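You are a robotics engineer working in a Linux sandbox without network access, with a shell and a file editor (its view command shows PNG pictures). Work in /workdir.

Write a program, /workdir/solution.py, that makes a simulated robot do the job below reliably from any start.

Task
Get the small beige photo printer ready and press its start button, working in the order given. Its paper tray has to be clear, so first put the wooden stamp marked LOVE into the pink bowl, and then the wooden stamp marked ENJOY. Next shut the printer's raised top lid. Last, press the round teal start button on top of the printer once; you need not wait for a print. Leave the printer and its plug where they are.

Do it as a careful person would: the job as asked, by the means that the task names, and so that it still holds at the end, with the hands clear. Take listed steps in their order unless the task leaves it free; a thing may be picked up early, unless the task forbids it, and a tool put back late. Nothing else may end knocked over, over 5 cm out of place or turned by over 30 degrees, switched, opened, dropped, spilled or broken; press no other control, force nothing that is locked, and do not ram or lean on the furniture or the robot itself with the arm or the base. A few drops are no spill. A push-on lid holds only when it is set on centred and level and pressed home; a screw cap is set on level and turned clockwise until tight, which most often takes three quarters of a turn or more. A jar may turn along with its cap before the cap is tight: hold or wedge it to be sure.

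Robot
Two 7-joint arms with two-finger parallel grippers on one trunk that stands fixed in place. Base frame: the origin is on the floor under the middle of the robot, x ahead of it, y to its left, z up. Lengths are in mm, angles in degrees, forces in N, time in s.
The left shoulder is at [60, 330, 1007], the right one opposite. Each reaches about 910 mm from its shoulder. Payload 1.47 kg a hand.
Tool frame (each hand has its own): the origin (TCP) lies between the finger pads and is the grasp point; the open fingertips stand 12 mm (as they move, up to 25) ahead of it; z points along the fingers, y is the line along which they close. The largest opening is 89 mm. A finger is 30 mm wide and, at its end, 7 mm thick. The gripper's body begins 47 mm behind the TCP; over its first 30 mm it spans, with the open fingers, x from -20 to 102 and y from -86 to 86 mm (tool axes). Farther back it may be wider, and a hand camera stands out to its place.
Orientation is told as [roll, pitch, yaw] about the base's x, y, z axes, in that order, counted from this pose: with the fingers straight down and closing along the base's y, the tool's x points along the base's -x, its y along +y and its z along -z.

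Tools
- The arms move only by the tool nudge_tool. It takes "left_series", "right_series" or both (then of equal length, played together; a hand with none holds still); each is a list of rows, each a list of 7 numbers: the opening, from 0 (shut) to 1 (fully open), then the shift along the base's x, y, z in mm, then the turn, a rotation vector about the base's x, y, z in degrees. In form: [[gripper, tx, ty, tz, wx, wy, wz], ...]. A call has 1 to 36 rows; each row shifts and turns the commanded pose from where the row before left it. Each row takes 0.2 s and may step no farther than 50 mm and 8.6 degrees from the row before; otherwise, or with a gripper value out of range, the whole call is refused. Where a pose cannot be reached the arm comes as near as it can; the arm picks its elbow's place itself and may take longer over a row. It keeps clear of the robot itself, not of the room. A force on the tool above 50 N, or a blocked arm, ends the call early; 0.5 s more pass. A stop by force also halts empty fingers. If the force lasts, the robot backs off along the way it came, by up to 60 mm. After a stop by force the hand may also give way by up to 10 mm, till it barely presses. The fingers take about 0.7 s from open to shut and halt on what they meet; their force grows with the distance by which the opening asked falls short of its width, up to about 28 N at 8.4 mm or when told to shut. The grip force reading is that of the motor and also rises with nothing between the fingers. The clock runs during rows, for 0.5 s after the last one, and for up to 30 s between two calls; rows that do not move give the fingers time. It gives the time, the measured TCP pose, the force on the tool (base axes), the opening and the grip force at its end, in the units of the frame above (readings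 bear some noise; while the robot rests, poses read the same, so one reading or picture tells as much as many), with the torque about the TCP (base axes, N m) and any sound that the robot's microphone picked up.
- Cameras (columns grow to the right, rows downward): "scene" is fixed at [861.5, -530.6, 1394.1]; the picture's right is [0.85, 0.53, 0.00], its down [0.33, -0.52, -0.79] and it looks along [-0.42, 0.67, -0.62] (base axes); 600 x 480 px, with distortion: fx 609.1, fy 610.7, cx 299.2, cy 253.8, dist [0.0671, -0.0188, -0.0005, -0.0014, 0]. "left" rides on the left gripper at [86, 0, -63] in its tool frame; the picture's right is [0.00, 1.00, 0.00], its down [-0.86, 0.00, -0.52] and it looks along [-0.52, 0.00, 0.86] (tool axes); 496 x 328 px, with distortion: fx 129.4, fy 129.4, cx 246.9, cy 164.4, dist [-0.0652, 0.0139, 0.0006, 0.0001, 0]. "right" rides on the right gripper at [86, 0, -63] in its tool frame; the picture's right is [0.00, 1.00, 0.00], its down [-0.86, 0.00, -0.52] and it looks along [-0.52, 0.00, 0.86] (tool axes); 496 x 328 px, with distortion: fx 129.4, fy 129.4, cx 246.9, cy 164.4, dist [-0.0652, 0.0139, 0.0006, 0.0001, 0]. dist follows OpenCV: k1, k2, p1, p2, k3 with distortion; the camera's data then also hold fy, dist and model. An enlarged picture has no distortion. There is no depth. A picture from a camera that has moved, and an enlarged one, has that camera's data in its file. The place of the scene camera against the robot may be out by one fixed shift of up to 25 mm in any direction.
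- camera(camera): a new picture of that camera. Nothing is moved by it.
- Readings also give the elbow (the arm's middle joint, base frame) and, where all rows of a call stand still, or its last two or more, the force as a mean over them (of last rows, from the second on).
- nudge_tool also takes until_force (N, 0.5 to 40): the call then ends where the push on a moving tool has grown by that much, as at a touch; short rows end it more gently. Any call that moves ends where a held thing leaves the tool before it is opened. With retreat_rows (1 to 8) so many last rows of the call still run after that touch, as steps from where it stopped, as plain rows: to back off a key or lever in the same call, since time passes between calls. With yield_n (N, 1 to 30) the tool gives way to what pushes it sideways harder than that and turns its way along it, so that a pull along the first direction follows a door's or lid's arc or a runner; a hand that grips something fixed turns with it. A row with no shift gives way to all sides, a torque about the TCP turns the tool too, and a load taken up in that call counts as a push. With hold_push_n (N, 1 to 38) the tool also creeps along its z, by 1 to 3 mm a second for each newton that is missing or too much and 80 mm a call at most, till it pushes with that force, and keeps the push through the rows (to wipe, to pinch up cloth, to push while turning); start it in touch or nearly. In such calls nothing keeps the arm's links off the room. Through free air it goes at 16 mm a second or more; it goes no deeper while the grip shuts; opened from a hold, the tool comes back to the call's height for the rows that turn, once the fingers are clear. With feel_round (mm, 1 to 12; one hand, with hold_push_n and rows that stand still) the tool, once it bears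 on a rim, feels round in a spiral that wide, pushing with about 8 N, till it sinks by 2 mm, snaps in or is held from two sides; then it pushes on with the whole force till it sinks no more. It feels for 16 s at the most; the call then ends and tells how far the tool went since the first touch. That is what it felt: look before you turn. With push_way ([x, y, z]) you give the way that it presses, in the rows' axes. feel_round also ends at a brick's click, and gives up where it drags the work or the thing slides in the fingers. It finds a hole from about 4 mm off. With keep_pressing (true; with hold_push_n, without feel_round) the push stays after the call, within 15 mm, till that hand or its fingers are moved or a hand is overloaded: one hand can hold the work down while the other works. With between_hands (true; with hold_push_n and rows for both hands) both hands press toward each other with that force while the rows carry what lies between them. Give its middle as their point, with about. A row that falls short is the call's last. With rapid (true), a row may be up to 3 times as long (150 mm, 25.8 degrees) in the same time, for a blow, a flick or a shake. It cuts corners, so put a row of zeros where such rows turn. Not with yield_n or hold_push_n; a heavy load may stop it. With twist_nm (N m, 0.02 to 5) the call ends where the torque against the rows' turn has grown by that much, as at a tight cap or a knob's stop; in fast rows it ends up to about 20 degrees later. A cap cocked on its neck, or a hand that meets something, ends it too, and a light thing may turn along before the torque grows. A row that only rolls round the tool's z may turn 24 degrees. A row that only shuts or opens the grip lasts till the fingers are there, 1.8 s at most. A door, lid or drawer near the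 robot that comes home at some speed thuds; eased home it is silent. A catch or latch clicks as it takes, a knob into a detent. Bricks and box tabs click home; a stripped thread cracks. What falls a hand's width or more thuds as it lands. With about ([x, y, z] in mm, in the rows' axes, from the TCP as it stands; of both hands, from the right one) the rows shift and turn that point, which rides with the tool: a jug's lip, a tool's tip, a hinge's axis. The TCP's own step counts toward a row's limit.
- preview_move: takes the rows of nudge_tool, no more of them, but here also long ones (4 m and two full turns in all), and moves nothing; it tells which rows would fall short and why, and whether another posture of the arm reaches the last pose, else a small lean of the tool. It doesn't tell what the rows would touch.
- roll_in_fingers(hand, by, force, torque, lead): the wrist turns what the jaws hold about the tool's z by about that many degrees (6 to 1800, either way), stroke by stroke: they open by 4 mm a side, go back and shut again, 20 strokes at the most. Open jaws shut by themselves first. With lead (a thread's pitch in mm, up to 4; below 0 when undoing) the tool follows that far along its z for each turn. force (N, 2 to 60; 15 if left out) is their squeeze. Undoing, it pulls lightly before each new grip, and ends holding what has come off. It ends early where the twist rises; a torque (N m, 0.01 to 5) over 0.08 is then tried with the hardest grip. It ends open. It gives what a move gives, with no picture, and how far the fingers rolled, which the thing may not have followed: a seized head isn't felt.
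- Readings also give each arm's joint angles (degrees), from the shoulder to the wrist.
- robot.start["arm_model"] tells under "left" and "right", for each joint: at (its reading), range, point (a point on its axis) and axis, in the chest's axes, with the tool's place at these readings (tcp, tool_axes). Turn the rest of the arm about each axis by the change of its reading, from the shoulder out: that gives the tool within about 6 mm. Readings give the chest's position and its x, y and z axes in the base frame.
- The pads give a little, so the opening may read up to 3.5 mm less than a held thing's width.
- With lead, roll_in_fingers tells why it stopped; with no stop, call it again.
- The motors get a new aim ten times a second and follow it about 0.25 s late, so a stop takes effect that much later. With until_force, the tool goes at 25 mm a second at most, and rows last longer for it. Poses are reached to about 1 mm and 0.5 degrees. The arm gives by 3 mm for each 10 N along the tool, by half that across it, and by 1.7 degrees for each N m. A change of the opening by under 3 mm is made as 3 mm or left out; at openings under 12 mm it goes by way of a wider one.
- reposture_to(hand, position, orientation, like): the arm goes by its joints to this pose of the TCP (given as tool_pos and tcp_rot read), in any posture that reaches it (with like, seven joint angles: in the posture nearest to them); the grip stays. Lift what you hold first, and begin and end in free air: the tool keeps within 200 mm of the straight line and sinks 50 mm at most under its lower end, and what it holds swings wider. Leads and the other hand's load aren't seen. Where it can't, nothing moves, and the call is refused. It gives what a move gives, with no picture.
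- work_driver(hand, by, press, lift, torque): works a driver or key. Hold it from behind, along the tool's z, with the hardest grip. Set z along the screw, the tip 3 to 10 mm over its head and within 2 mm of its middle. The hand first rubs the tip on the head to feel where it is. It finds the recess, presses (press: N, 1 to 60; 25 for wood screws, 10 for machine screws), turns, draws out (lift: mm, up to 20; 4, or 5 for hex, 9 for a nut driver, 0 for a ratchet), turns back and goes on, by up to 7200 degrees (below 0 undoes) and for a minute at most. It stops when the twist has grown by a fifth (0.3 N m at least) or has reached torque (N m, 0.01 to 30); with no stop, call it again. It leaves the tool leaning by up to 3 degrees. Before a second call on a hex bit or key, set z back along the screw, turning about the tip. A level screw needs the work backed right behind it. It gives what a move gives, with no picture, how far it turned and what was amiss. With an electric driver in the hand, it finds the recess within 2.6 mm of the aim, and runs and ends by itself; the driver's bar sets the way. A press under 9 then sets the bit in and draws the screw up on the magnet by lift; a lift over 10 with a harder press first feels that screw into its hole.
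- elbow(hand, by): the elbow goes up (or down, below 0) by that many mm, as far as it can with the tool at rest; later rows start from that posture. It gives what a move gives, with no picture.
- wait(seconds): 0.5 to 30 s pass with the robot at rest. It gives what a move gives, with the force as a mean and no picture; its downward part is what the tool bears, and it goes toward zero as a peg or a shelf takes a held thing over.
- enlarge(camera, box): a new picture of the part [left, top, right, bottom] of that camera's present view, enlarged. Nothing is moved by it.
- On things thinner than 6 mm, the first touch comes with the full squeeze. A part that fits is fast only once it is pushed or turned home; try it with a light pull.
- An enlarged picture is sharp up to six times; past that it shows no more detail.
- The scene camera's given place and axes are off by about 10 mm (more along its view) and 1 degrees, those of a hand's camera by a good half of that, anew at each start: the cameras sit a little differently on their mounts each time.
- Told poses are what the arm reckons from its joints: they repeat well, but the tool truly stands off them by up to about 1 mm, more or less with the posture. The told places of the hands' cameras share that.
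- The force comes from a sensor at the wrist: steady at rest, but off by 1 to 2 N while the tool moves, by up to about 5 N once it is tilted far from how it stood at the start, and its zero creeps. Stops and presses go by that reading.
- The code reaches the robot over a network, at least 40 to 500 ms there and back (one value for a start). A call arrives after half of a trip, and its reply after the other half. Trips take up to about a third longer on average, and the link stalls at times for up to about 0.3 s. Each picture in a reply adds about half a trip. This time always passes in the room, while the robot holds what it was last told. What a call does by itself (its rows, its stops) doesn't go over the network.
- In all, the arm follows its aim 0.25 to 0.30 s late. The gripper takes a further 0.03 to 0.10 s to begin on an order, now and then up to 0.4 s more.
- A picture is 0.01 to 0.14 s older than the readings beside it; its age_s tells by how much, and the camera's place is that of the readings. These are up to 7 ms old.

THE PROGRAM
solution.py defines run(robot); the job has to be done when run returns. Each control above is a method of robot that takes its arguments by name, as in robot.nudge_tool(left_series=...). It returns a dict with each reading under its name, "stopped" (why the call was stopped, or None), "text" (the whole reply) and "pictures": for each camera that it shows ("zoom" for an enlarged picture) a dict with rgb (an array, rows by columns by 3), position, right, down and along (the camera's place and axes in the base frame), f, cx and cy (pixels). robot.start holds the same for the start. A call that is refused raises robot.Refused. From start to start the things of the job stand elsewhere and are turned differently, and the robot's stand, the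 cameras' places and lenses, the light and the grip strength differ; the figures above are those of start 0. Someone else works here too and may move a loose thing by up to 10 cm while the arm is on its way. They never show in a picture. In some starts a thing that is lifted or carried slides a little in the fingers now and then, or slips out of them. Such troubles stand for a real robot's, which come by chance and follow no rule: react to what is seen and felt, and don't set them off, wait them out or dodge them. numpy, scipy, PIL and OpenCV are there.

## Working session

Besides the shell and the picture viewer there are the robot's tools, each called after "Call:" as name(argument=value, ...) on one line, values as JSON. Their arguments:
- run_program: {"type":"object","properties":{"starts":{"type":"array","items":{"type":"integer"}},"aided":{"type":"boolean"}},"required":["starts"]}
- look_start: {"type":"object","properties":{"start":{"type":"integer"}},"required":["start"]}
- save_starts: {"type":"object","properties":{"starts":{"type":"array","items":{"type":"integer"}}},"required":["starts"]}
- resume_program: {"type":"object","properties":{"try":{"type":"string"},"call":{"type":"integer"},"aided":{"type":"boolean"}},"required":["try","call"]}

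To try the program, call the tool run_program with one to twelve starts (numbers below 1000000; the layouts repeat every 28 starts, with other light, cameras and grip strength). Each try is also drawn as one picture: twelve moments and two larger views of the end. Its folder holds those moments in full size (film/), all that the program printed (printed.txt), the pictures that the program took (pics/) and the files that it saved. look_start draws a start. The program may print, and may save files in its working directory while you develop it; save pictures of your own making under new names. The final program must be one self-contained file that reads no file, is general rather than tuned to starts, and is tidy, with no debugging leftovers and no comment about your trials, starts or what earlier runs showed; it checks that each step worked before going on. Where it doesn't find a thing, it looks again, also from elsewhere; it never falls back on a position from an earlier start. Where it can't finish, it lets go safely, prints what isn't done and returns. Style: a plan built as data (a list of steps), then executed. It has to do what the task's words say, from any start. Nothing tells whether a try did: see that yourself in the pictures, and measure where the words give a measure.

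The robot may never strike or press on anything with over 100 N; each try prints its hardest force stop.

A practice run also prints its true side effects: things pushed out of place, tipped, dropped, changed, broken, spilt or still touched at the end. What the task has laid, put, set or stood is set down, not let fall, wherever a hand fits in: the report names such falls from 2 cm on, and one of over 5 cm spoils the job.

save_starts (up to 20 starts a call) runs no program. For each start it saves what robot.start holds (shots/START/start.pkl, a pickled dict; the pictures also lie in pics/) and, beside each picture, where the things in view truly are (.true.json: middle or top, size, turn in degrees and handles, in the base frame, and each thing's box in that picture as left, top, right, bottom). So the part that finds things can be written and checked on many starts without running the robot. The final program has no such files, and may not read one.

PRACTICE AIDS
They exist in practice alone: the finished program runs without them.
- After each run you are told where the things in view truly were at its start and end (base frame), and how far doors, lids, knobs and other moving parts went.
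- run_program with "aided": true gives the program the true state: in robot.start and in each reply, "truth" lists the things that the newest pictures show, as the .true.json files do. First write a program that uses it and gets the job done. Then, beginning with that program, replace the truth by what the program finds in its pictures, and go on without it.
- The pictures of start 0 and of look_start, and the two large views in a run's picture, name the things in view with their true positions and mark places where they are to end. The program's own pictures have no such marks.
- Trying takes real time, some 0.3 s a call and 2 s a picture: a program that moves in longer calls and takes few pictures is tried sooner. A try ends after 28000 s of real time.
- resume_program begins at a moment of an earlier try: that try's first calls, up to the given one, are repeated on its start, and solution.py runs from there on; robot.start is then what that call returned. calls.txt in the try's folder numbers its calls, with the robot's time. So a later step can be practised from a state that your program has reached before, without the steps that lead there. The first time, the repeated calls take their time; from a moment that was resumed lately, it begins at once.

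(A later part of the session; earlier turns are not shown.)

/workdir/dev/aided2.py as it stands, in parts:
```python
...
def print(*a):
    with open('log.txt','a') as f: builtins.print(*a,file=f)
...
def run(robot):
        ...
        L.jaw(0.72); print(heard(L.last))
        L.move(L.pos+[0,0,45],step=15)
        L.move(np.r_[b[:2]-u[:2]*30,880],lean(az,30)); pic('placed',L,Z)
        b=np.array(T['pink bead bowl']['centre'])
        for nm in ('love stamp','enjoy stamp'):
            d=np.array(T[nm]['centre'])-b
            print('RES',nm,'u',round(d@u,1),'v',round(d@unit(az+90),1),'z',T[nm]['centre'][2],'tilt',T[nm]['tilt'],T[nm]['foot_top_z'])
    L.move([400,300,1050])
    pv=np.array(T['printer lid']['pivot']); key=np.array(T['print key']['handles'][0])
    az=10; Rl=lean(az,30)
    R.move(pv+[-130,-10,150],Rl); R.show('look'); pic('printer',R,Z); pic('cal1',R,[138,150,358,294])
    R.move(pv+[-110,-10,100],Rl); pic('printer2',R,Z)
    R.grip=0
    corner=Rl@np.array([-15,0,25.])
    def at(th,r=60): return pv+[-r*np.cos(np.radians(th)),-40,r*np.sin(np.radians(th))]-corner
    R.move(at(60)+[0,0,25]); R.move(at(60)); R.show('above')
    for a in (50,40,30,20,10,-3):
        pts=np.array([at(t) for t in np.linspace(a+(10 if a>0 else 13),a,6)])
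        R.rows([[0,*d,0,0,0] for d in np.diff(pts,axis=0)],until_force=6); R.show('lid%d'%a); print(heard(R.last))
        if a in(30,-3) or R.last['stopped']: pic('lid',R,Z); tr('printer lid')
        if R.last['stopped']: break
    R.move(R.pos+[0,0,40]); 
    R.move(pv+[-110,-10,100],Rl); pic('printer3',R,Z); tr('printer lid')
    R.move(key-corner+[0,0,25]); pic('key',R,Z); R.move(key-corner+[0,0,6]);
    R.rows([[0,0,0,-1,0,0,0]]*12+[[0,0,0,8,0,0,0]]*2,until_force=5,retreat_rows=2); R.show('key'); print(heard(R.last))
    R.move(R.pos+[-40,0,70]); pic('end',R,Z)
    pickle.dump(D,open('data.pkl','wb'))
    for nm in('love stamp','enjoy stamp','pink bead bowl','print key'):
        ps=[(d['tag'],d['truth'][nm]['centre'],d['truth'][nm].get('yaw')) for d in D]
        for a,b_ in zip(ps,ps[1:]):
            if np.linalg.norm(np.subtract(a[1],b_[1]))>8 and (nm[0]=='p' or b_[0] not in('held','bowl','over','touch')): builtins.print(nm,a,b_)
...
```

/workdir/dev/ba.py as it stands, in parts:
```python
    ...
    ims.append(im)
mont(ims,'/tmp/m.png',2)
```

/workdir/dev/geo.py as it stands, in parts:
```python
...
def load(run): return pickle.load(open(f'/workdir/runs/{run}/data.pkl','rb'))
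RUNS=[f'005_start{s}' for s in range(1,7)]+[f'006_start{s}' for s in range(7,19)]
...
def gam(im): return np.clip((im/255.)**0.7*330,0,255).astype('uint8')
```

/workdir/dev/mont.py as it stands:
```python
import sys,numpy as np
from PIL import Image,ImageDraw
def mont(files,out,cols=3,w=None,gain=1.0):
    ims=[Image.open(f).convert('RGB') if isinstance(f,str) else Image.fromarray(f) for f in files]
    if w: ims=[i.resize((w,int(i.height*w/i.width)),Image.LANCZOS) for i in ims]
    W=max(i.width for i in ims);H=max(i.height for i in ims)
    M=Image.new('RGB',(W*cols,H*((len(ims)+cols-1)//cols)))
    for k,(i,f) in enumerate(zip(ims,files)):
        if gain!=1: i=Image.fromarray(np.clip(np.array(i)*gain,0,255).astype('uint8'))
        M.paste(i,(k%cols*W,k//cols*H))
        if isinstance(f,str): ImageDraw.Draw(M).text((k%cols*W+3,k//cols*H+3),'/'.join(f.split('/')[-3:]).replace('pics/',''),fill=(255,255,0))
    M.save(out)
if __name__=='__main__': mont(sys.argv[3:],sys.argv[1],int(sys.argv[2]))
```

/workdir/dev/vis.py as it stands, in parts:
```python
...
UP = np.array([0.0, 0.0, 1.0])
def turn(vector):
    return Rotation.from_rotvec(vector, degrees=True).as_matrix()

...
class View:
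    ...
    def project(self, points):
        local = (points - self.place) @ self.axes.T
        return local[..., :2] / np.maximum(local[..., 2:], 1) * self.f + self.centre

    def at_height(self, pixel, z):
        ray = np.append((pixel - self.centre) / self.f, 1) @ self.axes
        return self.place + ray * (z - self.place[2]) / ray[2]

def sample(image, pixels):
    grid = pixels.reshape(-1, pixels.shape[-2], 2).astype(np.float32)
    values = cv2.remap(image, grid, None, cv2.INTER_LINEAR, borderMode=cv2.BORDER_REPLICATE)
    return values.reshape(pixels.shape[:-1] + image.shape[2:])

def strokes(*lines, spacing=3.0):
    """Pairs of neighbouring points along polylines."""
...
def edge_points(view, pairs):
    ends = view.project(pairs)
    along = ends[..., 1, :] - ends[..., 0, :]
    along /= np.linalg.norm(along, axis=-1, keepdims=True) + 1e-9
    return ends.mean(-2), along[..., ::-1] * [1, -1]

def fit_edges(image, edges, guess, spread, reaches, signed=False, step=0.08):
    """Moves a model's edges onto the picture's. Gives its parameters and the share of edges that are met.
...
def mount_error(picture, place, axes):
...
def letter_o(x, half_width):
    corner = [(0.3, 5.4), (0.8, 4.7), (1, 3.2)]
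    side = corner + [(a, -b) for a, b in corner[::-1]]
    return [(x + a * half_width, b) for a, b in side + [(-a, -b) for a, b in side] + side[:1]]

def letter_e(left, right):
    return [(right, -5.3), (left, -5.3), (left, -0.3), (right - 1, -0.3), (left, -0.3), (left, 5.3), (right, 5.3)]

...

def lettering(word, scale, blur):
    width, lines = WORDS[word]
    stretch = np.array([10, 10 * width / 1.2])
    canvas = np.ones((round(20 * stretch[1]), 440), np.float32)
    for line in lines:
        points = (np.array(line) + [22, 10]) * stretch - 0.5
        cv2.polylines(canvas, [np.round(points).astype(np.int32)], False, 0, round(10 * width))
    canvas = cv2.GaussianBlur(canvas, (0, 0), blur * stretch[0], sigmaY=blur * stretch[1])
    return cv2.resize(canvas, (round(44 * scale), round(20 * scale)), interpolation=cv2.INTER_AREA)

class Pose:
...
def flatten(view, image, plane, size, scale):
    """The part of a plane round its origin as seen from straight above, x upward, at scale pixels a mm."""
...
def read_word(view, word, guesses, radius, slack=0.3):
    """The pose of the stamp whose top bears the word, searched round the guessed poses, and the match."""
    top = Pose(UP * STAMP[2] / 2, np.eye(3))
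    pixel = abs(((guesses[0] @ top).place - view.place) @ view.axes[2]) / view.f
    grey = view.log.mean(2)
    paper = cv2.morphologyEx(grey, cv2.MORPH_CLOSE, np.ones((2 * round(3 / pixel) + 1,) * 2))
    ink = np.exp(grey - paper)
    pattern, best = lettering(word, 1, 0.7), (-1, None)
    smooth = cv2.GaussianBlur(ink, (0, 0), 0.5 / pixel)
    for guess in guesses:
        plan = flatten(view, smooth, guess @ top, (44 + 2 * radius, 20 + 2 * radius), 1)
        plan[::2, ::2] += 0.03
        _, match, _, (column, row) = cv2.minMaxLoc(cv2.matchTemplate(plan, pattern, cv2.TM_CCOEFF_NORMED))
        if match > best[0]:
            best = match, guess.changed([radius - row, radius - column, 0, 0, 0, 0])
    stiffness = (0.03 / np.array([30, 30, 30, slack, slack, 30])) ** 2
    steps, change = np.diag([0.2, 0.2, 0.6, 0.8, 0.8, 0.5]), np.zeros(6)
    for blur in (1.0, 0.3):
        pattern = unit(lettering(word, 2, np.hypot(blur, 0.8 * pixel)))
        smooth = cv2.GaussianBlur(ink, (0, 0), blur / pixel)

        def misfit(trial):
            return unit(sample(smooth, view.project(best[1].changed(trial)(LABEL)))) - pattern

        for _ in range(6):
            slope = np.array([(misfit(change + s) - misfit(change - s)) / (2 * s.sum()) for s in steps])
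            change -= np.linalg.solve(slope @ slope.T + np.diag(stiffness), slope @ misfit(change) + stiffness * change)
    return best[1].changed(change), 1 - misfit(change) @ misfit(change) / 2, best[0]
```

```bash
cd /workdir/dev; python - <<'E'
s=open('vis.py').read()
a=s.index('    "ENJOY"'); b=s.index('}\n\ndef lettering')
s=s[:a]+'''    "ENJOY": (1.8, [letter_e(-17.4, -13.5), [(-10.4, 5.4), (-10.4, -5.4), (-5.1, 5.4), (-5.1, -5.4)],
                    [(-0.2, -5.4), (-0.2, 3.8), (-1, 5.3), (-2.5, 5.3)], letter_o(6.5, 2.9),
                    [(12.2, -5.4), (15.2, 1.2), (15.2, 5.4), (15.2, 1.2), (18.1, -5.4)]]),
'''+s[b:]
s=s.replace("[30, 30, 30, slack, slack, 30]","[30, 30, 30, 0.3, slack, 30]")
open('vis.py','w').write(s)
E
cat > tw2.py <<'E'
import sys,time; sys.path.insert(0,'/workdir/dev')
from geo import *
from vis import *
np.set_printoptions(suppress=True,linewidth=200)
res={}
for r in RUNS:
    D=load(r)
    d=([x for x in D if x['tag']=='cal1'] or [x for x in D if x['tag']=='look'])[0]
    e,q=mount_error(d['pic'],d['pos'],d['rot'])
    # absent words
    for tag,k,w in (('look',1,'LOVE'),('hover',1,'LOVE'),('printer',0,'LOVE'),('printer',0,'ENJOY'),('placed',0,'ENJOY')):
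        d=[x for x in D if x['tag']==tag][k]; v=View(d['pic'],e if d['side']=='left' else np.zeros(6))
        p,m,m0=read_word(v,w,[Pose([*v.place[:2],799],turn(UP*a)) for a in range(3,360,6)],200)
        c=np.array(d['truth'][w.lower()+' stamp']['centre'])
        if np.linalg.norm(p.place-c)>45: res.setdefault(('absent',tag,w),[]).append([m,m0])
    for k,w in ((0,'LOVE'),(1,'ENJOY'),(1,'LOVE')):
        d=[x for x in D if x['tag']=='placed'][k]; v=View(d['pic'],e); T=d['truth'][w.lower()+' stamp']; c=np.array(T['centre'])
        az=np.degrees(np.arctan2(d['rot'][1,0],d['rot'][0,0])); b=d['truth']['pink bead bowl']['centre']
        p,m,m0=read_word(v,w,[Pose([*b[:2],790],turn(UP*(az+a))@turn([0,t,0])) for a in (-10,0,10) for t in (0,25,40,55)],35,20)
        res.setdefault(('placed',k,w),[]).append([*(p.place-c),np.degrees(np.arccos(p.axes[2,2]))-T['tilt'],m,m0])
for k,v in res.items():
    v=np.array(v); print(k,len(v),'\n mean',v.mean(0).round(2),'\n min ',v.min(0).round(2),'\n max ',v.max(0).round(2))
E
python tw2.py
```

```text
('absent', 'look', 'LOVE') 17 
 mean [0.59 0.57] 
 min  [0.56 0.54] 
 max  [0.64 0.59]
('absent', 'hover', 'LOVE') 18 
 mean [0.54 0.54] 
 min  [0.52 0.51] 
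 max  [0.56 0.56]
('absent', 'printer', 'LOVE') 17 
 mean [0.57 0.5 ] 
 min  [0.51 0.45] 
 max  [0.64 0.61]
('absent', 'printer', 'ENJOY') 16 
 mean [0.63 0.56] 
 min  [0.55 0.49] 
 max  [0.69 0.6 ]
('absent', 'placed', 'ENJOY') 18 
 mean [0.57 0.58] 
 min  [0.52 0.53] 
 max  [0.62 0.64]
('placed', 0, 'LOVE') 18 
 mean [ 12.82  -5.81  -2.41 -12.95   0.97   0.8 ] 
 min  [  0.94 -10.94  -4.41 -18.59   0.96   0.69] 
 max  [16.81  0.49  0.07  0.32  0.98  0.87]
('placed', 1, 'ENJOY') 18 
 mean [0.78 0.14 0.03 0.05 0.98 0.79] 
 min  [-0.28 -1.12 -1.22 -1.02  0.96  0.73] 
 max  [2.27 1.46 1.24 1.46 0.98 0.83]
('placed', 1, 'LOVE') 18 
 mean [21.74 -7.99 -9.2  -4.58  0.74  0.61] 
 min  [ -3.4  -22.58 -24.01 -16.77   0.63   0.55] 
 max  [40.31  2.71  5.95 26.36  0.89  0.71]
```

```bash
cd /workdir/dev; cat >> vis.py <<'E'

BOWL_RADIUS, BOWL_HEIGHT = 53.0, 41.0

def ring(x, y, z, radius, corners=36):
    angles = np.linspace(0, 2 * np.pi, corners + 1)
    return np.column_stack([x + radius * np.cos(angles), y + radius * np.sin(angles), np.full(corners + 1, z)])

def tint(view, weights):
    values = view.log @ np.array(weights, np.float32)
    return values - np.median(values)

def find_bowl(view, near, radius, wl=0.5):
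    """The middle of the bowl's rim within radius of a point at the rim's height, and how much of the rim is seen."""
    pink = tint(view, (1, -2, 1))
    size = 2 * radius + 150
    plan = flatten(view, cv2.GaussianBlur(np.clip(pink, 0, 0.25), (0, 0), 1.5), Pose(near, np.eye(3)), (size, size), 0.5)
    distance = 2 * np.hypot(*np.mgrid[-37:38, -37:38])
    inner, outer = (distance > 32) & (distance < 50), (distance > 58) & (distance < 74)
    mask = (inner / inner.sum() - outer / outer.sum()).astype(np.float32)
    _, contrast, _, (column, row) = cv2.minMaxLoc(cv2.matchTemplate(plan, mask, cv2.TM_CCORR))
    guess = [near[0] + radius - 2 * row, near[1] + radius - 2 * column, BOWL_RADIUS]
    circle = strokes(ring(0, 0, 0, 1, 72)[::-1])
    image = pink + wl * view.log.mean(2)
    pixel = (view.place[2] - near[2]) / view.f
    (x, y, r), share = fit_edges(image, lambda v: edge_points(view, circle * v[2] + [v[0], v[1], near[2]]),
                                 guess, [20, 20, 0.5], (8 / pixel, 4 / pixel, 3), signed=True)
    return np.array([x, y, near[2]]), share, contrast, r
E
cat > tb.py <<'E'
import sys,time; sys.path.insert(0,'/workdir/dev')
from geo import *
from vis import *
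np.set_printoptions(suppress=True,linewidth=200)
res={}
for r in RUNS:
    D=load(r)
    d=([x for x in D if x['tag']=='cal1'] or [x for x in D if x['tag']=='look'])[0]
    e,q=mount_error(d['pic'],d['pos'],d['rot'])
    for wl in (0,0.5,1,2):
      for tag in ('surveyz','bowl','placed','over'):
        for k,d in enumerate([x for x in D if x['tag']==tag]):
            v=View(d['pic'],e); b=np.array(d['truth']['pink bead bowl']['centre']); t=time.time()
            p,sh,c,rr=find_bowl(v,np.array([550,100,801.]) if tag=='surveyz' else np.array([b[0]+9,b[1]-7,801]),400 if tag=='surveyz' else 100,wl)
            az=turn(-UP*np.degrees(np.arctan2(d['rot'][1,0],d['rot'][0,0])))
            res.setdefault((tag,wl),[]).append([*(az@(p-b))[:2],sh,c,rr,time.time()-t])
for k,v in sorted(res.items()):
    v=np.array(v); print(k,len(v),' mean',v.mean(0).round(2),' sd',v.std(0).round(2)[:2],' min',v.min(0).round(2)[:5],' max',v.max(0).round(2)[:5])
E
python tb.py
```

```text
('bowl', 0) 36  mean [ 2.41 -0.43  0.11  0.18 53.15  0.02]  sd [4.26 1.66]  min [-5.71 -3.29  0.    0.15 52.87]  max [ 9.32  5.5   0.25  0.21 55.88]
('bowl', 0.5) 36  mean [ 1.85 -0.35  0.18  0.18 51.62  0.02]  sd [3.95 2.8 ]  min [-5.07 -8.97  0.04  0.15 46.75]  max [15.79  4.95  0.39  0.21 56.21]
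('bowl', 1) 36  mean [ 2.01 -1.36  0.36  0.18 50.57  0.02]  sd [2.53 2.34]  min [-2.65 -6.73  0.12  0.15 45.29]  max [ 8.22  3.21  0.53  0.21 55.03]
('bowl', 2) 36  mean [ 3.11 -1.08  0.5   0.18 51.18  0.02]  sd [2.77 2.06]  min [-1.33 -4.2   0.29  0.15 47.28]  max [ 8.53  3.46  0.72  0.21 54.6 ]
('over', 0) 36  mean [ 3.77 -1.6   0.14  0.13 52.01  0.02]  sd [7.38 3.52]  min [-13.85  -8.82   0.04   0.1   45.08]  max [19.84  7.58  0.36  0.18 57.88]
('over', 0.5) 36  mean [ 2.16 -0.5   0.29  0.13 51.74  0.02]  sd [3.84 2.97]  min [-9.3  -7.76  0.07  0.1  45.18]  max [ 9.26  5.37  0.56  0.18 60.88]
('over', 1) 36  mean [ 1.98 -1.17  0.41  0.13 50.73  0.02]  sd [2.39 2.33]  min [-1.6  -6.8   0.15  0.1  45.44]  max [ 9.74  4.29  0.53  0.18 55.96]
('over', 2) 36  mean [ 1.75 -0.57  0.46  0.13 51.28  0.02]  sd [2.37 2.31]  min [-1.72 -5.17  0.12  0.1  46.16]  max [ 8.46  3.72  0.62  0.18 55.28]
('placed', 0) 36  mean [ 2.23  1.09  0.15  0.18 53.67  0.02]  sd [3.64 2.86]  min [-11.42  -6.57   0.04   0.14  51.53]  max [10.13  7.1   0.36  0.22 59.68]
('placed', 0.5) 36  mean [-0.62 -2.23  0.52  0.18 48.77  0.02]  sd [1.8  1.69]  min [-4.04 -4.4   0.28  0.14 46.66]  max [ 5.06  4.34  0.75  0.22 54.6 ]
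('placed', 1) 36  mean [-0.62 -2.29  0.73  0.18 48.85  0.02]  sd [1.28 1.27]  min [-3.24 -4.31  0.57  0.14 47.56]  max [ 1.82  0.73  0.85  0.22 49.8 ]
('placed', 2) 36  mean [-0.76 -1.95  0.78  0.18 49.2   0.02]  sd [1.2  1.16]  min [-3.04 -3.65  0.67  0.14 48.11]  max [ 1.96  0.69  0.9   0.22 49.98]
('surveyz', 0) 18  mean [ 4.82 -0.12  0.08  0.2  53.    0.02]  sd [4.57 4.37]  min [ -1.05 -13.45   0.     0.17  52.95]  max [18.54  6.    0.21  0.23 53.03]
('surveyz', 0.5) 18  mean [ 3.16  2.31  0.26  0.2  51.81  0.02]  sd [3.14 3.29]  min [-6.27 -2.86  0.12  0.17 44.75]  max [ 5.89 13.33  0.47  0.23 53.02]
('surveyz', 1) 18  mean [-0.87 -2.41  0.66  0.2  47.2   0.02]  sd [1.51 1.76]  min [-3.42 -5.36  0.46  0.17 45.52]  max [ 2.52  1.42  1.    0.23 48.96]
('surveyz', 2) 18  mean [-1.17 -2.91  0.88  0.2  47.15  0.02]  sd [1.13 1.72]  min [-3.42 -5.43  0.81  0.17 45.58]  max [ 0.88  0.4   0.97  0.23 48.8 ]
```

```bash
cd /workdir/dev; sed -i 's/ring(0, 0, 0, 1, 72)\[::-1\]/ring(0, 0, 0, 1, 72)/' vis.py; python tb.py
```

```text
('bowl', 0) 36  mean [ 0.69  0.36  0.68  0.18 54.25  0.01]  sd [0.9  0.94]  min [-0.98 -1.13  0.61  0.15 53.24]  max [ 2.92  2.4   0.82  0.21 55.21]
('bowl', 0.5) 36  mean [ 0.37  0.23  0.78  0.18 53.92  0.01]  sd [0.62 0.77]  min [-1.15 -1.21  0.72  0.15 53.39]  max [ 1.43  1.61  0.86  0.21 54.54]
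('bowl', 1) 36  mean [ 0.32  0.24  0.79  0.18 53.81  0.01]  sd [0.63 0.76]  min [-1.18 -1.16  0.74  0.15 53.29]  max [ 1.33  1.67  0.86  0.21 54.41]
('bowl', 2) 36  mean [ 0.26  0.23  0.81  0.18 53.78  0.01]  sd [0.64 0.75]  min [-1.32 -1.19  0.76  0.15 53.23]  max [ 1.29  1.7   0.92  0.21 54.43]
('over', 0) 36  mean [ 2.46  0.24  0.52  0.13 53.02  0.01]  sd [0.97 0.8 ]  min [-0.22 -0.95  0.35  0.1  51.57]  max [ 4.66  2.13  0.65  0.18 54.6 ]
('over', 0.5) 36  mean [ 2.31  0.09  0.61  0.13 53.01  0.01]  sd [1.67 0.71]  min [ 0.82 -1.17  0.25  0.1  49.45]  max [ 7.93  1.67  0.76  0.18 53.87]
('over', 1) 36  mean [ 2.58  0.09  0.62  0.13 52.86  0.01]  sd [1.92 0.73]  min [ 0.86 -1.17  0.29  0.1  49.31]  max [ 8.16  1.57  0.78  0.18 53.72]
('over', 2) 36  mean [ 2.87  0.11  0.62  0.13 52.69  0.02]  sd [2.21 0.71]  min [ 0.47 -1.16  0.28  0.1  49.62]  max [ 9.78  1.58  0.82  0.18 53.69]
('placed', 0) 36  mean [ 0.62  0.12  0.93  0.18 54.74  0.01]  sd [0.59 0.85]  min [-0.6  -1.57  0.76  0.14 54.25]  max [ 1.87  2.21  1.    0.22 55.36]
('placed', 0.5) 36  mean [ 0.65  0.19  1.    0.18 54.    0.01]  sd [0.55 0.84]  min [-0.4  -1.47  1.    0.14 53.59]  max [ 1.83  2.29  1.    0.22 54.59]
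('placed', 1) 36  mean [ 0.64  0.2   1.    0.18 53.87  0.01]  sd [0.55 0.83]  min [-0.4  -1.45  0.99  0.14 53.5 ]  max [ 1.78  2.27  1.    0.22 54.44]
('placed', 2) 36  mean [ 0.63  0.2   1.    0.18 53.81  0.01]  sd [0.54 0.83]  min [-0.42 -1.43  0.99  0.14 53.44]  max [ 1.76  2.27  1.    0.22 54.37]
('surveyz', 0) 18  mean [ 1.52 -0.69  0.94  0.2  55.96  0.01]  sd [2.08 2.23]  min [-1.01 -4.51  0.81  0.17 53.96]  max [ 5.99  4.17  1.    0.23 57.25]
('surveyz', 0.5) 18  mean [ 0.96 -0.81  0.98  0.2  54.88  0.01]  sd [1.18 1.63]  min [-0.75 -3.94  0.92  0.17 54.22]  max [ 3.4   2.4   1.    0.23 55.83]
('surveyz', 1) 18  mean [ 0.87 -0.74  0.98  0.2  54.58  0.01]  sd [1.17 1.6 ]  min [-0.79 -3.74  0.9   0.17 54.07]  max [ 3.26  2.6   1.    0.23 55.5 ]
('surveyz', 2) 18  mean [ 0.84 -0.71  0.99  0.2  54.45  0.01]  sd [1.16 1.6 ]  min [-0.83 -3.71  0.94  0.17 53.97]  max [ 3.23  2.74  1.    0.23 55.31]
```

```bash
cd /workdir/dev; python - <<'E'
s=open('vis.py').read()
s=s[:s.index('def find_bowl')].replace('BOWL_RADIUS, BOWL_HEIGHT = 53.0','BOWL_RADIUS, BOWL_HEIGHT = 54.0')
s+='''def disc_contrast(view, image, near, radius, inner, outer, scale):
    """For each place round near, how much higher the image is in an inner ring than in an outer one."""
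    half = round(outer[1] * scale)
    distance = np.hypot(*np.mgrid[-half:half + 1, -half:half + 1]) / scale
    rings = [(distance >= low) & (distance < high) for low, high in (inner, outer)]
    plan = flatten(view, image, Pose(near, np.eye(3)), [2 * radius + (2 * half + 1) / scale] * 2, scale)
    return cv2.matchTemplate(plan, np.float32(rings[0] / rings[0].sum() - rings[1] / rings[1].sum()), cv2.TM_CCORR)

def peaks(contrast, near, radius, scale, count, apart):
    for _ in range(count):
        _, value, _, (column, row) = cv2.minMaxLoc(contrast)
        yield near + np.array([radius - row / scale, radius - column / scale, 0]), value
        cv2.circle(contrast, (column, row), round(apart * scale), 0, -1)

def find_bowl(view, near, radius):
    pink = tint(view, (1, -2, 1))
    contrast = disc_contrast(view, cv2.GaussianBlur(np.clip(pink, 0, 0.25), (0, 0), 1.5), near, radius, (32, 50), (58, 74), 0.5)
    rim = strokes(ring(0, 0, near[2], BOWL_RADIUS, 72))
    pixel = (view.place[2] - near[2]) / view.f
    out=[]
    for guess, value in peaks(contrast, near, radius, 0.5, 3, 60):
        middle, share = fit_edges(pink + 0.5 * view.log.mean(2), lambda xy: edge_points(view, rim + [*xy, 0]),
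                                 guess[:2], 20, (8 / pixel, 4 / pixel, 3), signed=True)
        out.append((np.append(middle, near[2]), share, value))
    return out

KEY = np.array([0.0, -62.0, 5.0])
PRINTER = strokes(
    ring(0, -62, 5, 8, 12)[::-1], ring(0.3, 60, 0, 3, 6)[::-1],
    [(30, -59, 0), (16.5, -59, 0), (16.5, 59, 0), (30, 59, 0)],
    [(-30, 55.5, -44), (-159.5, 55.5, -44), (-159.5, -55.5, -44), (-30, -55.5, -44)],
    [(95, 90.3, 0), (-12, 90.3, 0)], [(-12, -90.3, 0), (95, -90.3, 0)], spacing=5)
'''
open('vis.py','w').write(s)
E
cat > vp.py <<'E'
import sys,time; sys.path.insert(0,'/workdir/dev')
from geo import *
from vis import *
ims=[]
for r in RUNS[6:9]:
    D=load(r)
    E={}
    for d in D:
        if d['tag']=='cal1': E[d['side']]=mount_error(d['pic'],d['pos'],d['rot'])[0]
    for tag in ('surveyz','printer2','printer3'):
        d=[x for x in D if x['tag']==tag][0]; v=View(d['pic'],E[d['side']])
        o=np.array(d['truth']['print key']['handles'][0])-KEY
        im=cv2.resize(gam(d['pic']['rgb']),None,fx=2,fy=2,interpolation=cv2.INTER_CUBIC)
        p,n=edge_points(v,PRINTER+o)
        for q,m in zip(p,n): 
            cv2.line(im,tuple(np.round(q*2+.5).astype(int)),tuple(np.round(q*2+.5+4*m).astype(int)),(255,0,0),1)
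            cv2.circle(im,tuple(np.round(q*2+.5).astype(int)),1,(0,255,0),-1)
        c=int(np.clip(p[:,0].mean()*2-320,0,992-640)); ims.append(im[:600,c:c+640])
mont(ims,'/tmp/m.png',3)
E
python vp.py
```

```text
(no output)
```

View /tmp/m.png

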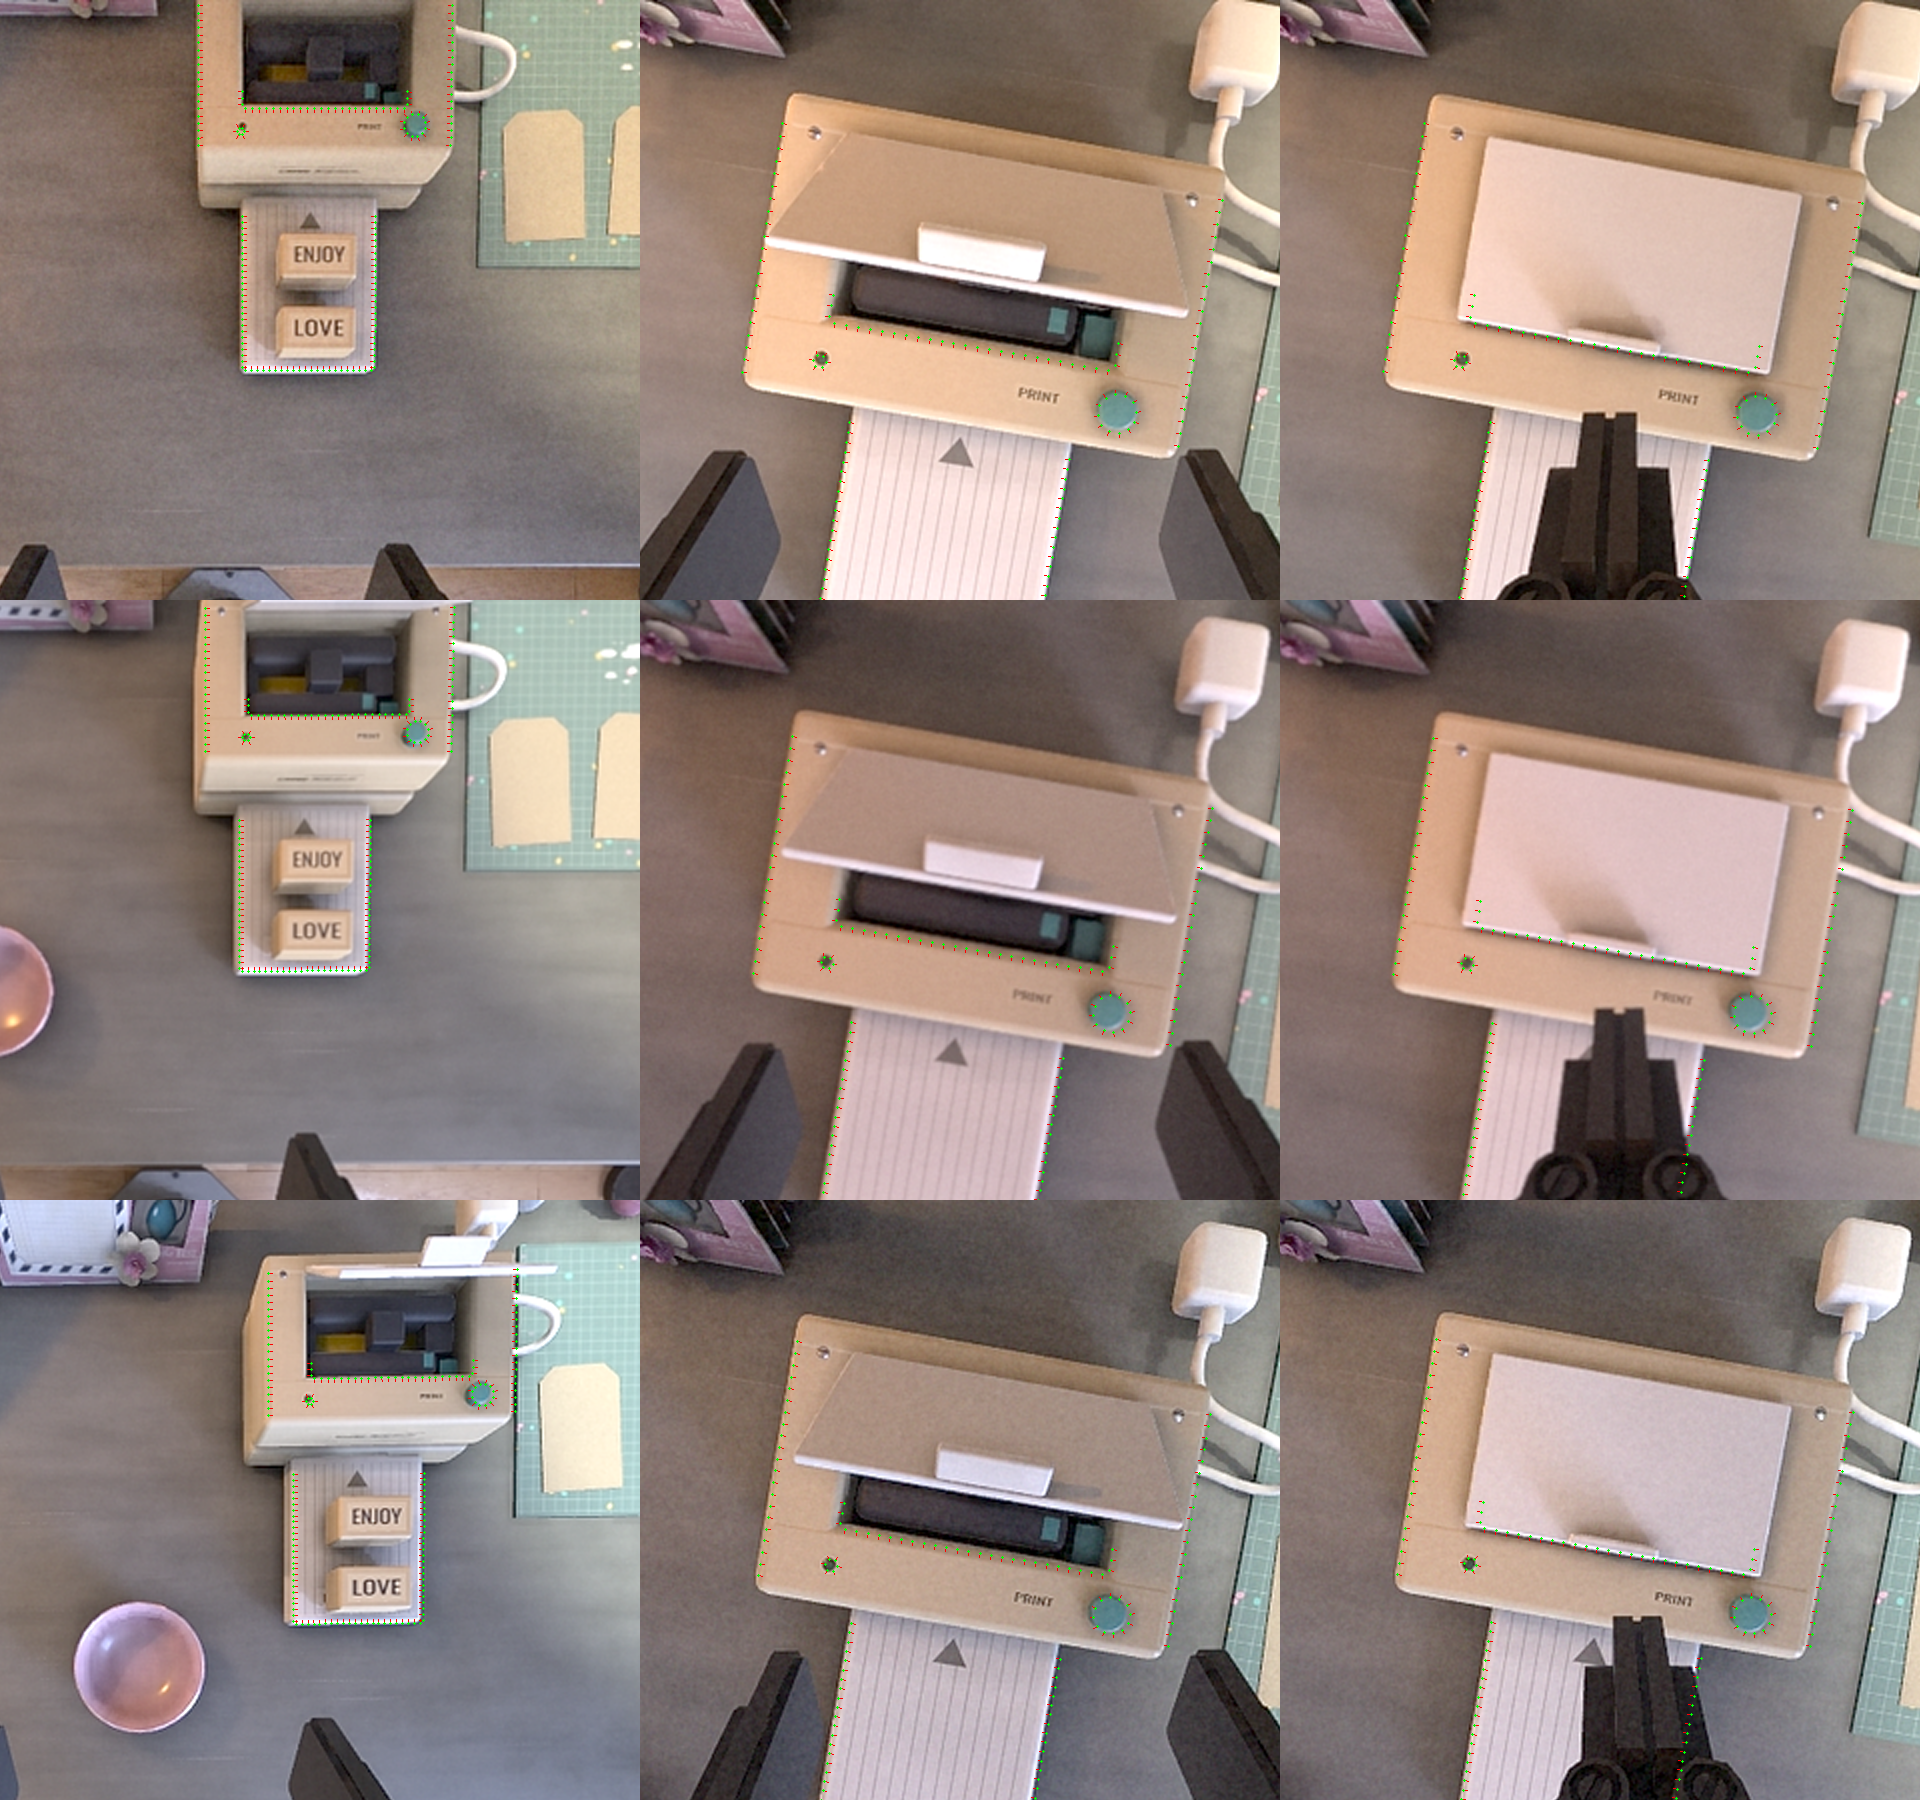

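```bash
cd /workdir/dev; cat >> vis.py <<'E'

def edge_score(view, image, pairs, gap):
    pixels, normals = edge_points(view, pairs)
    rise = sample(image, pixels + gap * normals) - sample(image, pixels - gap * normals)
    return np.clip(rise, -0.25, 0.25).mean(-1) * 4

def level(x, y, z, yaw):
    return Pose([x, y, z], turn(yaw * UP))

def find_printer(view, near, radius):
    red = view.log[..., 0]
    teal = np.clip(tint(view, (-1, 0.6, 0.4)), 0, 0.4)
    contrast = disc_contrast(view, teal, near, radius, (0, 6), (11, 18), 0.5)
    yaws = np.arange(0, 360, 2.0)
    turned = np.array([(PRINTER[::2] - KEY) @ turn(yaw * UP).T for yaw in yaws])
    best = (-1, None)
    for spot, value in peaks(contrast, near, radius, 0.5, 4, 20):
        for z in near[2] + np.arange(-60, 61, 6):
            key = view.at_height(view.project(spot), z)
            scores = edge_score(view, red, turned + key, 4)
            if scores.max() > best[0]:
                yaw = yaws[scores.argmax()]
                best = scores.max(), [*(key - turn(yaw * UP) @ KEY), yaw],value
    values, share = fit_edges(red, lambda v: edge_points(view, level(*v)(PRINTER)), best[1], [20, 20, 20, 10], (5, 3, 2), signed=True)
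    return values, share, best[0],best[2]

HINGE = np.array([90.0, 0.0, 2.0])
def lid_angle(view, printer,L=74,W=62.5):
    outline = strokes([(-25, W, 2), (-L, W, 2), (-L, -W, 2), (-25, -W, 2)])
    angles = np.arange(0, 90, 1.0)
    poses = np.array([(printer @ Pose(HINGE, turn([0, angle, 0])))(outline) for angle in angles])
    sc=edge_score(view, view.log[..., 2], poses, 2)
    return angles[sc.argmax()],sc.max()
E
cat > tp.py <<'E'
import sys,time; sys.path.insert(0,'/workdir/dev')
from geo import *
from vis import *
np.set_printoptions(suppress=True,linewidth=200)
res={}
for r in RUNS:
    D=load(r); E={}
    for d in D:
        if d['tag'] in('cal1','look','printer') and d['side'] not in E: E[d['side']]=mount_error(d['pic'],d['pos'],d['rot'])[0]
    for tag in ('surveyz','printer','printer2','printer3','bowl'):
        ds=[x for x in D if x['tag']==tag]
        if not ds: continue
        d=ds[0]; v=View(d['pic'],E[d['side']]); o=np.array(D[3]['truth']['print key']['handles'][0])-KEY; t=time.time()
        p,sh,sc,val=find_printer(v,np.array([600,0,820.]),350)
        P=level(*p)
        la=lid_angle(v,P)
        res.setdefault(tag,[]).append([*(p[:3]-o),(p[3]+180)%360-180,*(P(KEY)-o-KEY)[:2],sh,sc,val,*la,time.time()-t])
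for k,v in sorted(res.items()):
    v=np.array(v); print(k,len(v),'\n mean',v.mean(0).round(2),'\n sd',v.std(0).round(2),'\n min',v.min(0).round(2),'\n max',v.max(0).round(2))
E
python tp.py
```

```text
bowl 18 
 mean [-252.46  291.88   -5.81   -4.45 -263.33  318.05    0.08    0.28    0.16   30.72    0.1     0.4 ] 
 sd [184.33 123.48  42.49  65.34 198.74 111.01   0.07   0.05   0.06  24.81   0.05   0.05] 
 min [-461.32   28.93 -121.18 -141.91 -472.09  139.73    0.      0.18    0.08    1.      0.01    0.32] 
 max [153.87 478.05  48.46 166.92 204.09 482.4    0.23   0.4    0.27  79.     0.22   0.55]
printer 18 
 mean [ 1.94  0.14  1.14 -0.04  1.9   0.14  0.98  0.98  0.4  40.72  0.63  0.38] 
 sd [1.2  0.84 0.54 0.11 1.23 0.84 0.01 0.01 0.   0.93 0.08 0.04] 
 min [-0.11 -1.76 -0.03 -0.23 -0.36 -1.76  0.97  0.96  0.4  38.    0.46  0.32] 
 max [ 4.87  1.26  2.13  0.19  4.85  1.26  0.99  1.    0.4  42.    0.79  0.43]
printer2 18 
 mean [ 3.08 -0.04 -0.22 -0.08  2.99 -0.04  0.76  0.83  0.4  39.67  0.61  0.4 ] 
 sd [0.76 0.69 0.75 0.12 0.76 0.69 0.02 0.01 0.   0.88 0.04 0.07] 
 min [ 1.88 -1.4  -1.46 -0.33  1.93 -1.4   0.71  0.81  0.39 37.    0.54  0.32] 
 max [ 4.52  1.29  1.05  0.13  4.53  1.29  0.79  0.86  0.4  41.    0.69  0.55]
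printer3 18 
 mean [11.13 -0.61  1.34 -5.09  7.66  9.83  0.59  0.42  0.39 10.11  0.75  0.39] 
 sd [25.02 30.75  5.66 36.63 30.42 37.44  0.1   0.04  0.05 13.47  0.23  0.04] 
 min [ -2.69 -59.05  -6.12 -92.2   -2.96  -0.97   0.37   0.36   0.18   0.     0.28   0.32] 
 max [ 70.85 101.72  20.09  90.3  132.85 164.04   0.7    0.51   0.4   49.     1.     0.48]
surveyz 18 
 mean [-5.22  5.86  6.68  0.07 -5.15  5.86  0.84  0.92  0.4  34.33  0.49  0.38] 
 sd [ 1.71  2.92  2.02  0.24  1.57  2.92  0.1   0.04  0.   13.47  0.2   0.04] 
 min [-7.78  1.11  2.84 -0.41 -7.58  1.11  0.63  0.83  0.39  1.    0.12  0.33] 
 max [-1.81 11.52 11.75  0.5  -1.87 11.52  0.96  0.98  0.4  67.    0.82  0.48]
```

```bash
cd /workdir/dev; cat > tp2.py <<'E'
import sys,time; sys.path.insert(0,'/workdir/dev')
from geo import *
from vis import *
np.set_printoptions(suppress=True,linewidth=200)
segs={'bayfront':[(16.5,-55,0),(16.5,55,0)],'bayR':[(30,-59,0),(18,-59,0)],'bayL':[(18,59,0),(30,59,0)],'trayL':[(-30,55.5,-44),(-150,55.5,-44)],'trayE':[(-159.5,50,-44),(-159.5,-50,-44)],'trayR':[(-150,-55.5,-44),(-30,-55.5,-44)],'topL':[(95,90.3,0),(-12,90.3,0)],'topR':[(-12,-90.3,0),(95,-90.3,0)],'back':[(105,-80,0),(105,80,0)]}
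res={}
for r in RUNS:
    D=load(r); E={}
    for d in D:
        if d['tag'] in('cal1','look','printer') and d['side'] not in E: E[d['side']]=mount_error(d['pic'],d['pos'],d['rot'])[0]
    for tag in ('surveyz','look','printer','printer2','printer3','key'):
        ds=[x for x in D if x['tag']==tag]
        if not ds: continue
        d=ds[0]; v=View(d['pic'],E[d['side']]); o=np.array(d['truth']['print key']['handles'][0])-KEY
        if r==RUNS[7]: print(tag,o,D[3]['truth']['print key']['handles'][0])
        for n,s in segs.items():
            S=strokes(s); t=np.subtract(s[1],s[0]); t=t/np.linalg.norm(t); nn=np.cross(UP,t)
            x,sh=fit_edges(v.log[...,0],lambda a:edge_points(v,S+o+nn*a[0]),[0],20,(5,2),signed=True)
            if sh>.6: res.setdefault((n,tag),[]).append(nn[:2]*x[0])
        for n,c,rad in (('key',(0,-62,5),8),('lamp',(.3,60,0),3)):
            x,sh=fit_edges(v.log[...,0],lambda a:edge_points(v,strokes(ring(c[0]+a[0],c[1]+a[1],c[2],a[2],24)[::-1],spacing=50)+o),[0,0,rad],20,(4,2),signed=True)
            if sh>.6: res.setdefault((n,tag),[]).append(x)
for k,v in sorted(res.items()):
    v=np.array(v); print(k,len(v),v.mean(0).round(1),v.std(0).round(1))
E
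python tp2.py
```

```text
surveyz [776. -80. 829.] [776.0, -142.0, 834.0]
look [776. -80. 829.] [776.0, -142.0, 834.0]
printer [776. -80. 829.] [776.0, -142.0, 834.0]
printer2 [776. -80. 829.] [776.0, -142.0, 834.0]
printer3 [776. -80. 829.] [776.0, -142.0, 834.0]
key [776. -80. 829.] [776.0, -142.0, 834.0]
('back', 'key') 18 [-0.3  0. ] [0.9 0. ]
('back', 'printer') 18 [-0.  0.] [1.4 0. ]
('back', 'printer2') 18 [-0.2  0. ] [1.1 0. ]
('back', 'printer3') 18 [-0.2  0. ] [1.2 0. ]
('back', 'surveyz') 4 [-0.5  0. ] [1.2 0. ]
('bayL', 'look') 4 [ 0.  -0.5] [0.  0.4]
('bayL', 'printer') 18 [ 0.  -0.2] [0.  0.8]
('bayL', 'printer2') 18 [ 0.  -0.6] [0.  0.7]
('bayL', 'surveyz') 18 [0.  1.2] [0.  1.2]
('bayR', 'key') 1 [ 0.  -3.6] [0. 0.]
('bayR', 'look') 4 [0.  2.9] [0.  0.5]
('bayR', 'printer') 18 [0.  2.6] [0.  0.8]
('bayR', 'printer2') 18 [0.  0.9] [0.  1.3]
('bayR', 'surveyz') 18 [0.  1.1] [0.  1.8]
('bayfront', 'key') 11 [-2.2  0. ] [0.3 0. ]
('bayfront', 'look') 11 [-0.1  0. ] [1.1 0. ]
('bayfront', 'printer') 18 [2.4 0. ] [1. 0.]
('bayfront', 'printer2') 18 [3.2 0. ] [0.7 0. ]
('bayfront', 'printer3') 18 [-2.7  0. ] [0.7 0. ]
('bayfront', 'surveyz') 18 [0.4 0. ] [1.7 0. ]
('key', 'look') 17 [-1.1  0.9  8.4] [0.9 0.8 0.3]
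('key', 'printer') 18 [1.2 1.  7.8] [0.9 0.8 0.1]
('key', 'printer2') 18 [1.5 1.1 7.9] [0.7 0.7 0.1]
('key', 'printer3') 18 [1.5 1.1 7.9] [0.8 0.7 0.2]
('key', 'surveyz') 18 [-1.   2.1  8.7] [1.5 1.2 0.2]
('lamp', 'key') 18 [ 0.5 -0.6  2.6] [0.4 0.7 0.1]
('lamp', 'look') 18 [ 0.4 -0.   2.3] [1.  0.8 0.2]
('lamp', 'printer') 18 [ 0.4 -0.1  2.3] [1.  0.7 0.2]
('lamp', 'printer2') 18 [ 0.4 -0.3  2.4] [0.6 0.6 0.2]
('lamp', 'printer3') 18 [ 0.4 -0.3  2.4] [0.7 0.6 0.2]
('lamp', 'surveyz') 18 [1.  0.2 2.2] [1.5 0.9 0.1]
('topL', 'key') 18 [ 0.  -1.8] [0. 1.]
('topL', 'printer') 18 [0.  0.4] [0.  0.8]
('topL', 'printer2') 18 [ 0.  -0.2] [0.  0.7]
('topL', 'printer3') 18 [ 0.  -0.1] [0.  0.7]
('topL', 'surveyz') 13 [0.  5.9] [0. 3.]
('topR', 'key') 18 [ 0.  -0.8] [0.  0.5]
('topR', 'printer') 18 [ 0.  -0.2] [0.  0.9]
('topR', 'printer2') 18 [0.  0.1] [0.  0.9]
('topR', 'printer3') 18 [0.  0.1] [0.  0.8]
('topR', 'surveyz') 17 [ 0.  -0.5] [0.  2.5]
('trayE', 'look') 18 [-0.3  0. ] [0.6 0. ]
('trayE', 'printer') 18 [0.8 0. ] [1.6 0. ]
('trayE', 'surveyz') 18 [-3.6  0. ] [1.2 0. ]
('trayL', 'key') 12 [ 0.  -1.1] [0. 1.]
('trayL', 'look') 18 [0.  0.2] [0.  0.9]
('trayL', 'printer') 18 [0.  0.4] [0. 1.]
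('trayL', 'printer2') 18 [ 0. -0.] [0.  0.9]
('trayL', 'printer3') 18 [0. 0.] [0.  0.9]
('trayL', 'surveyz') 18 [0. 5.] [0.  2.3]
('trayR', 'look') 18 [ 0.  -0.1] [0.  0.9]
('trayR', 'printer') 18 [ 0. -0.] [0.  0.9]
('trayR', 'printer2') 18 [0.  0.1] [0.  0.7]
('trayR', 'printer3') 2 [0.  0.5] [0.  0.1]
('trayR', 'surveyz') 18 [0.  0.5] [0.  1.4]
```

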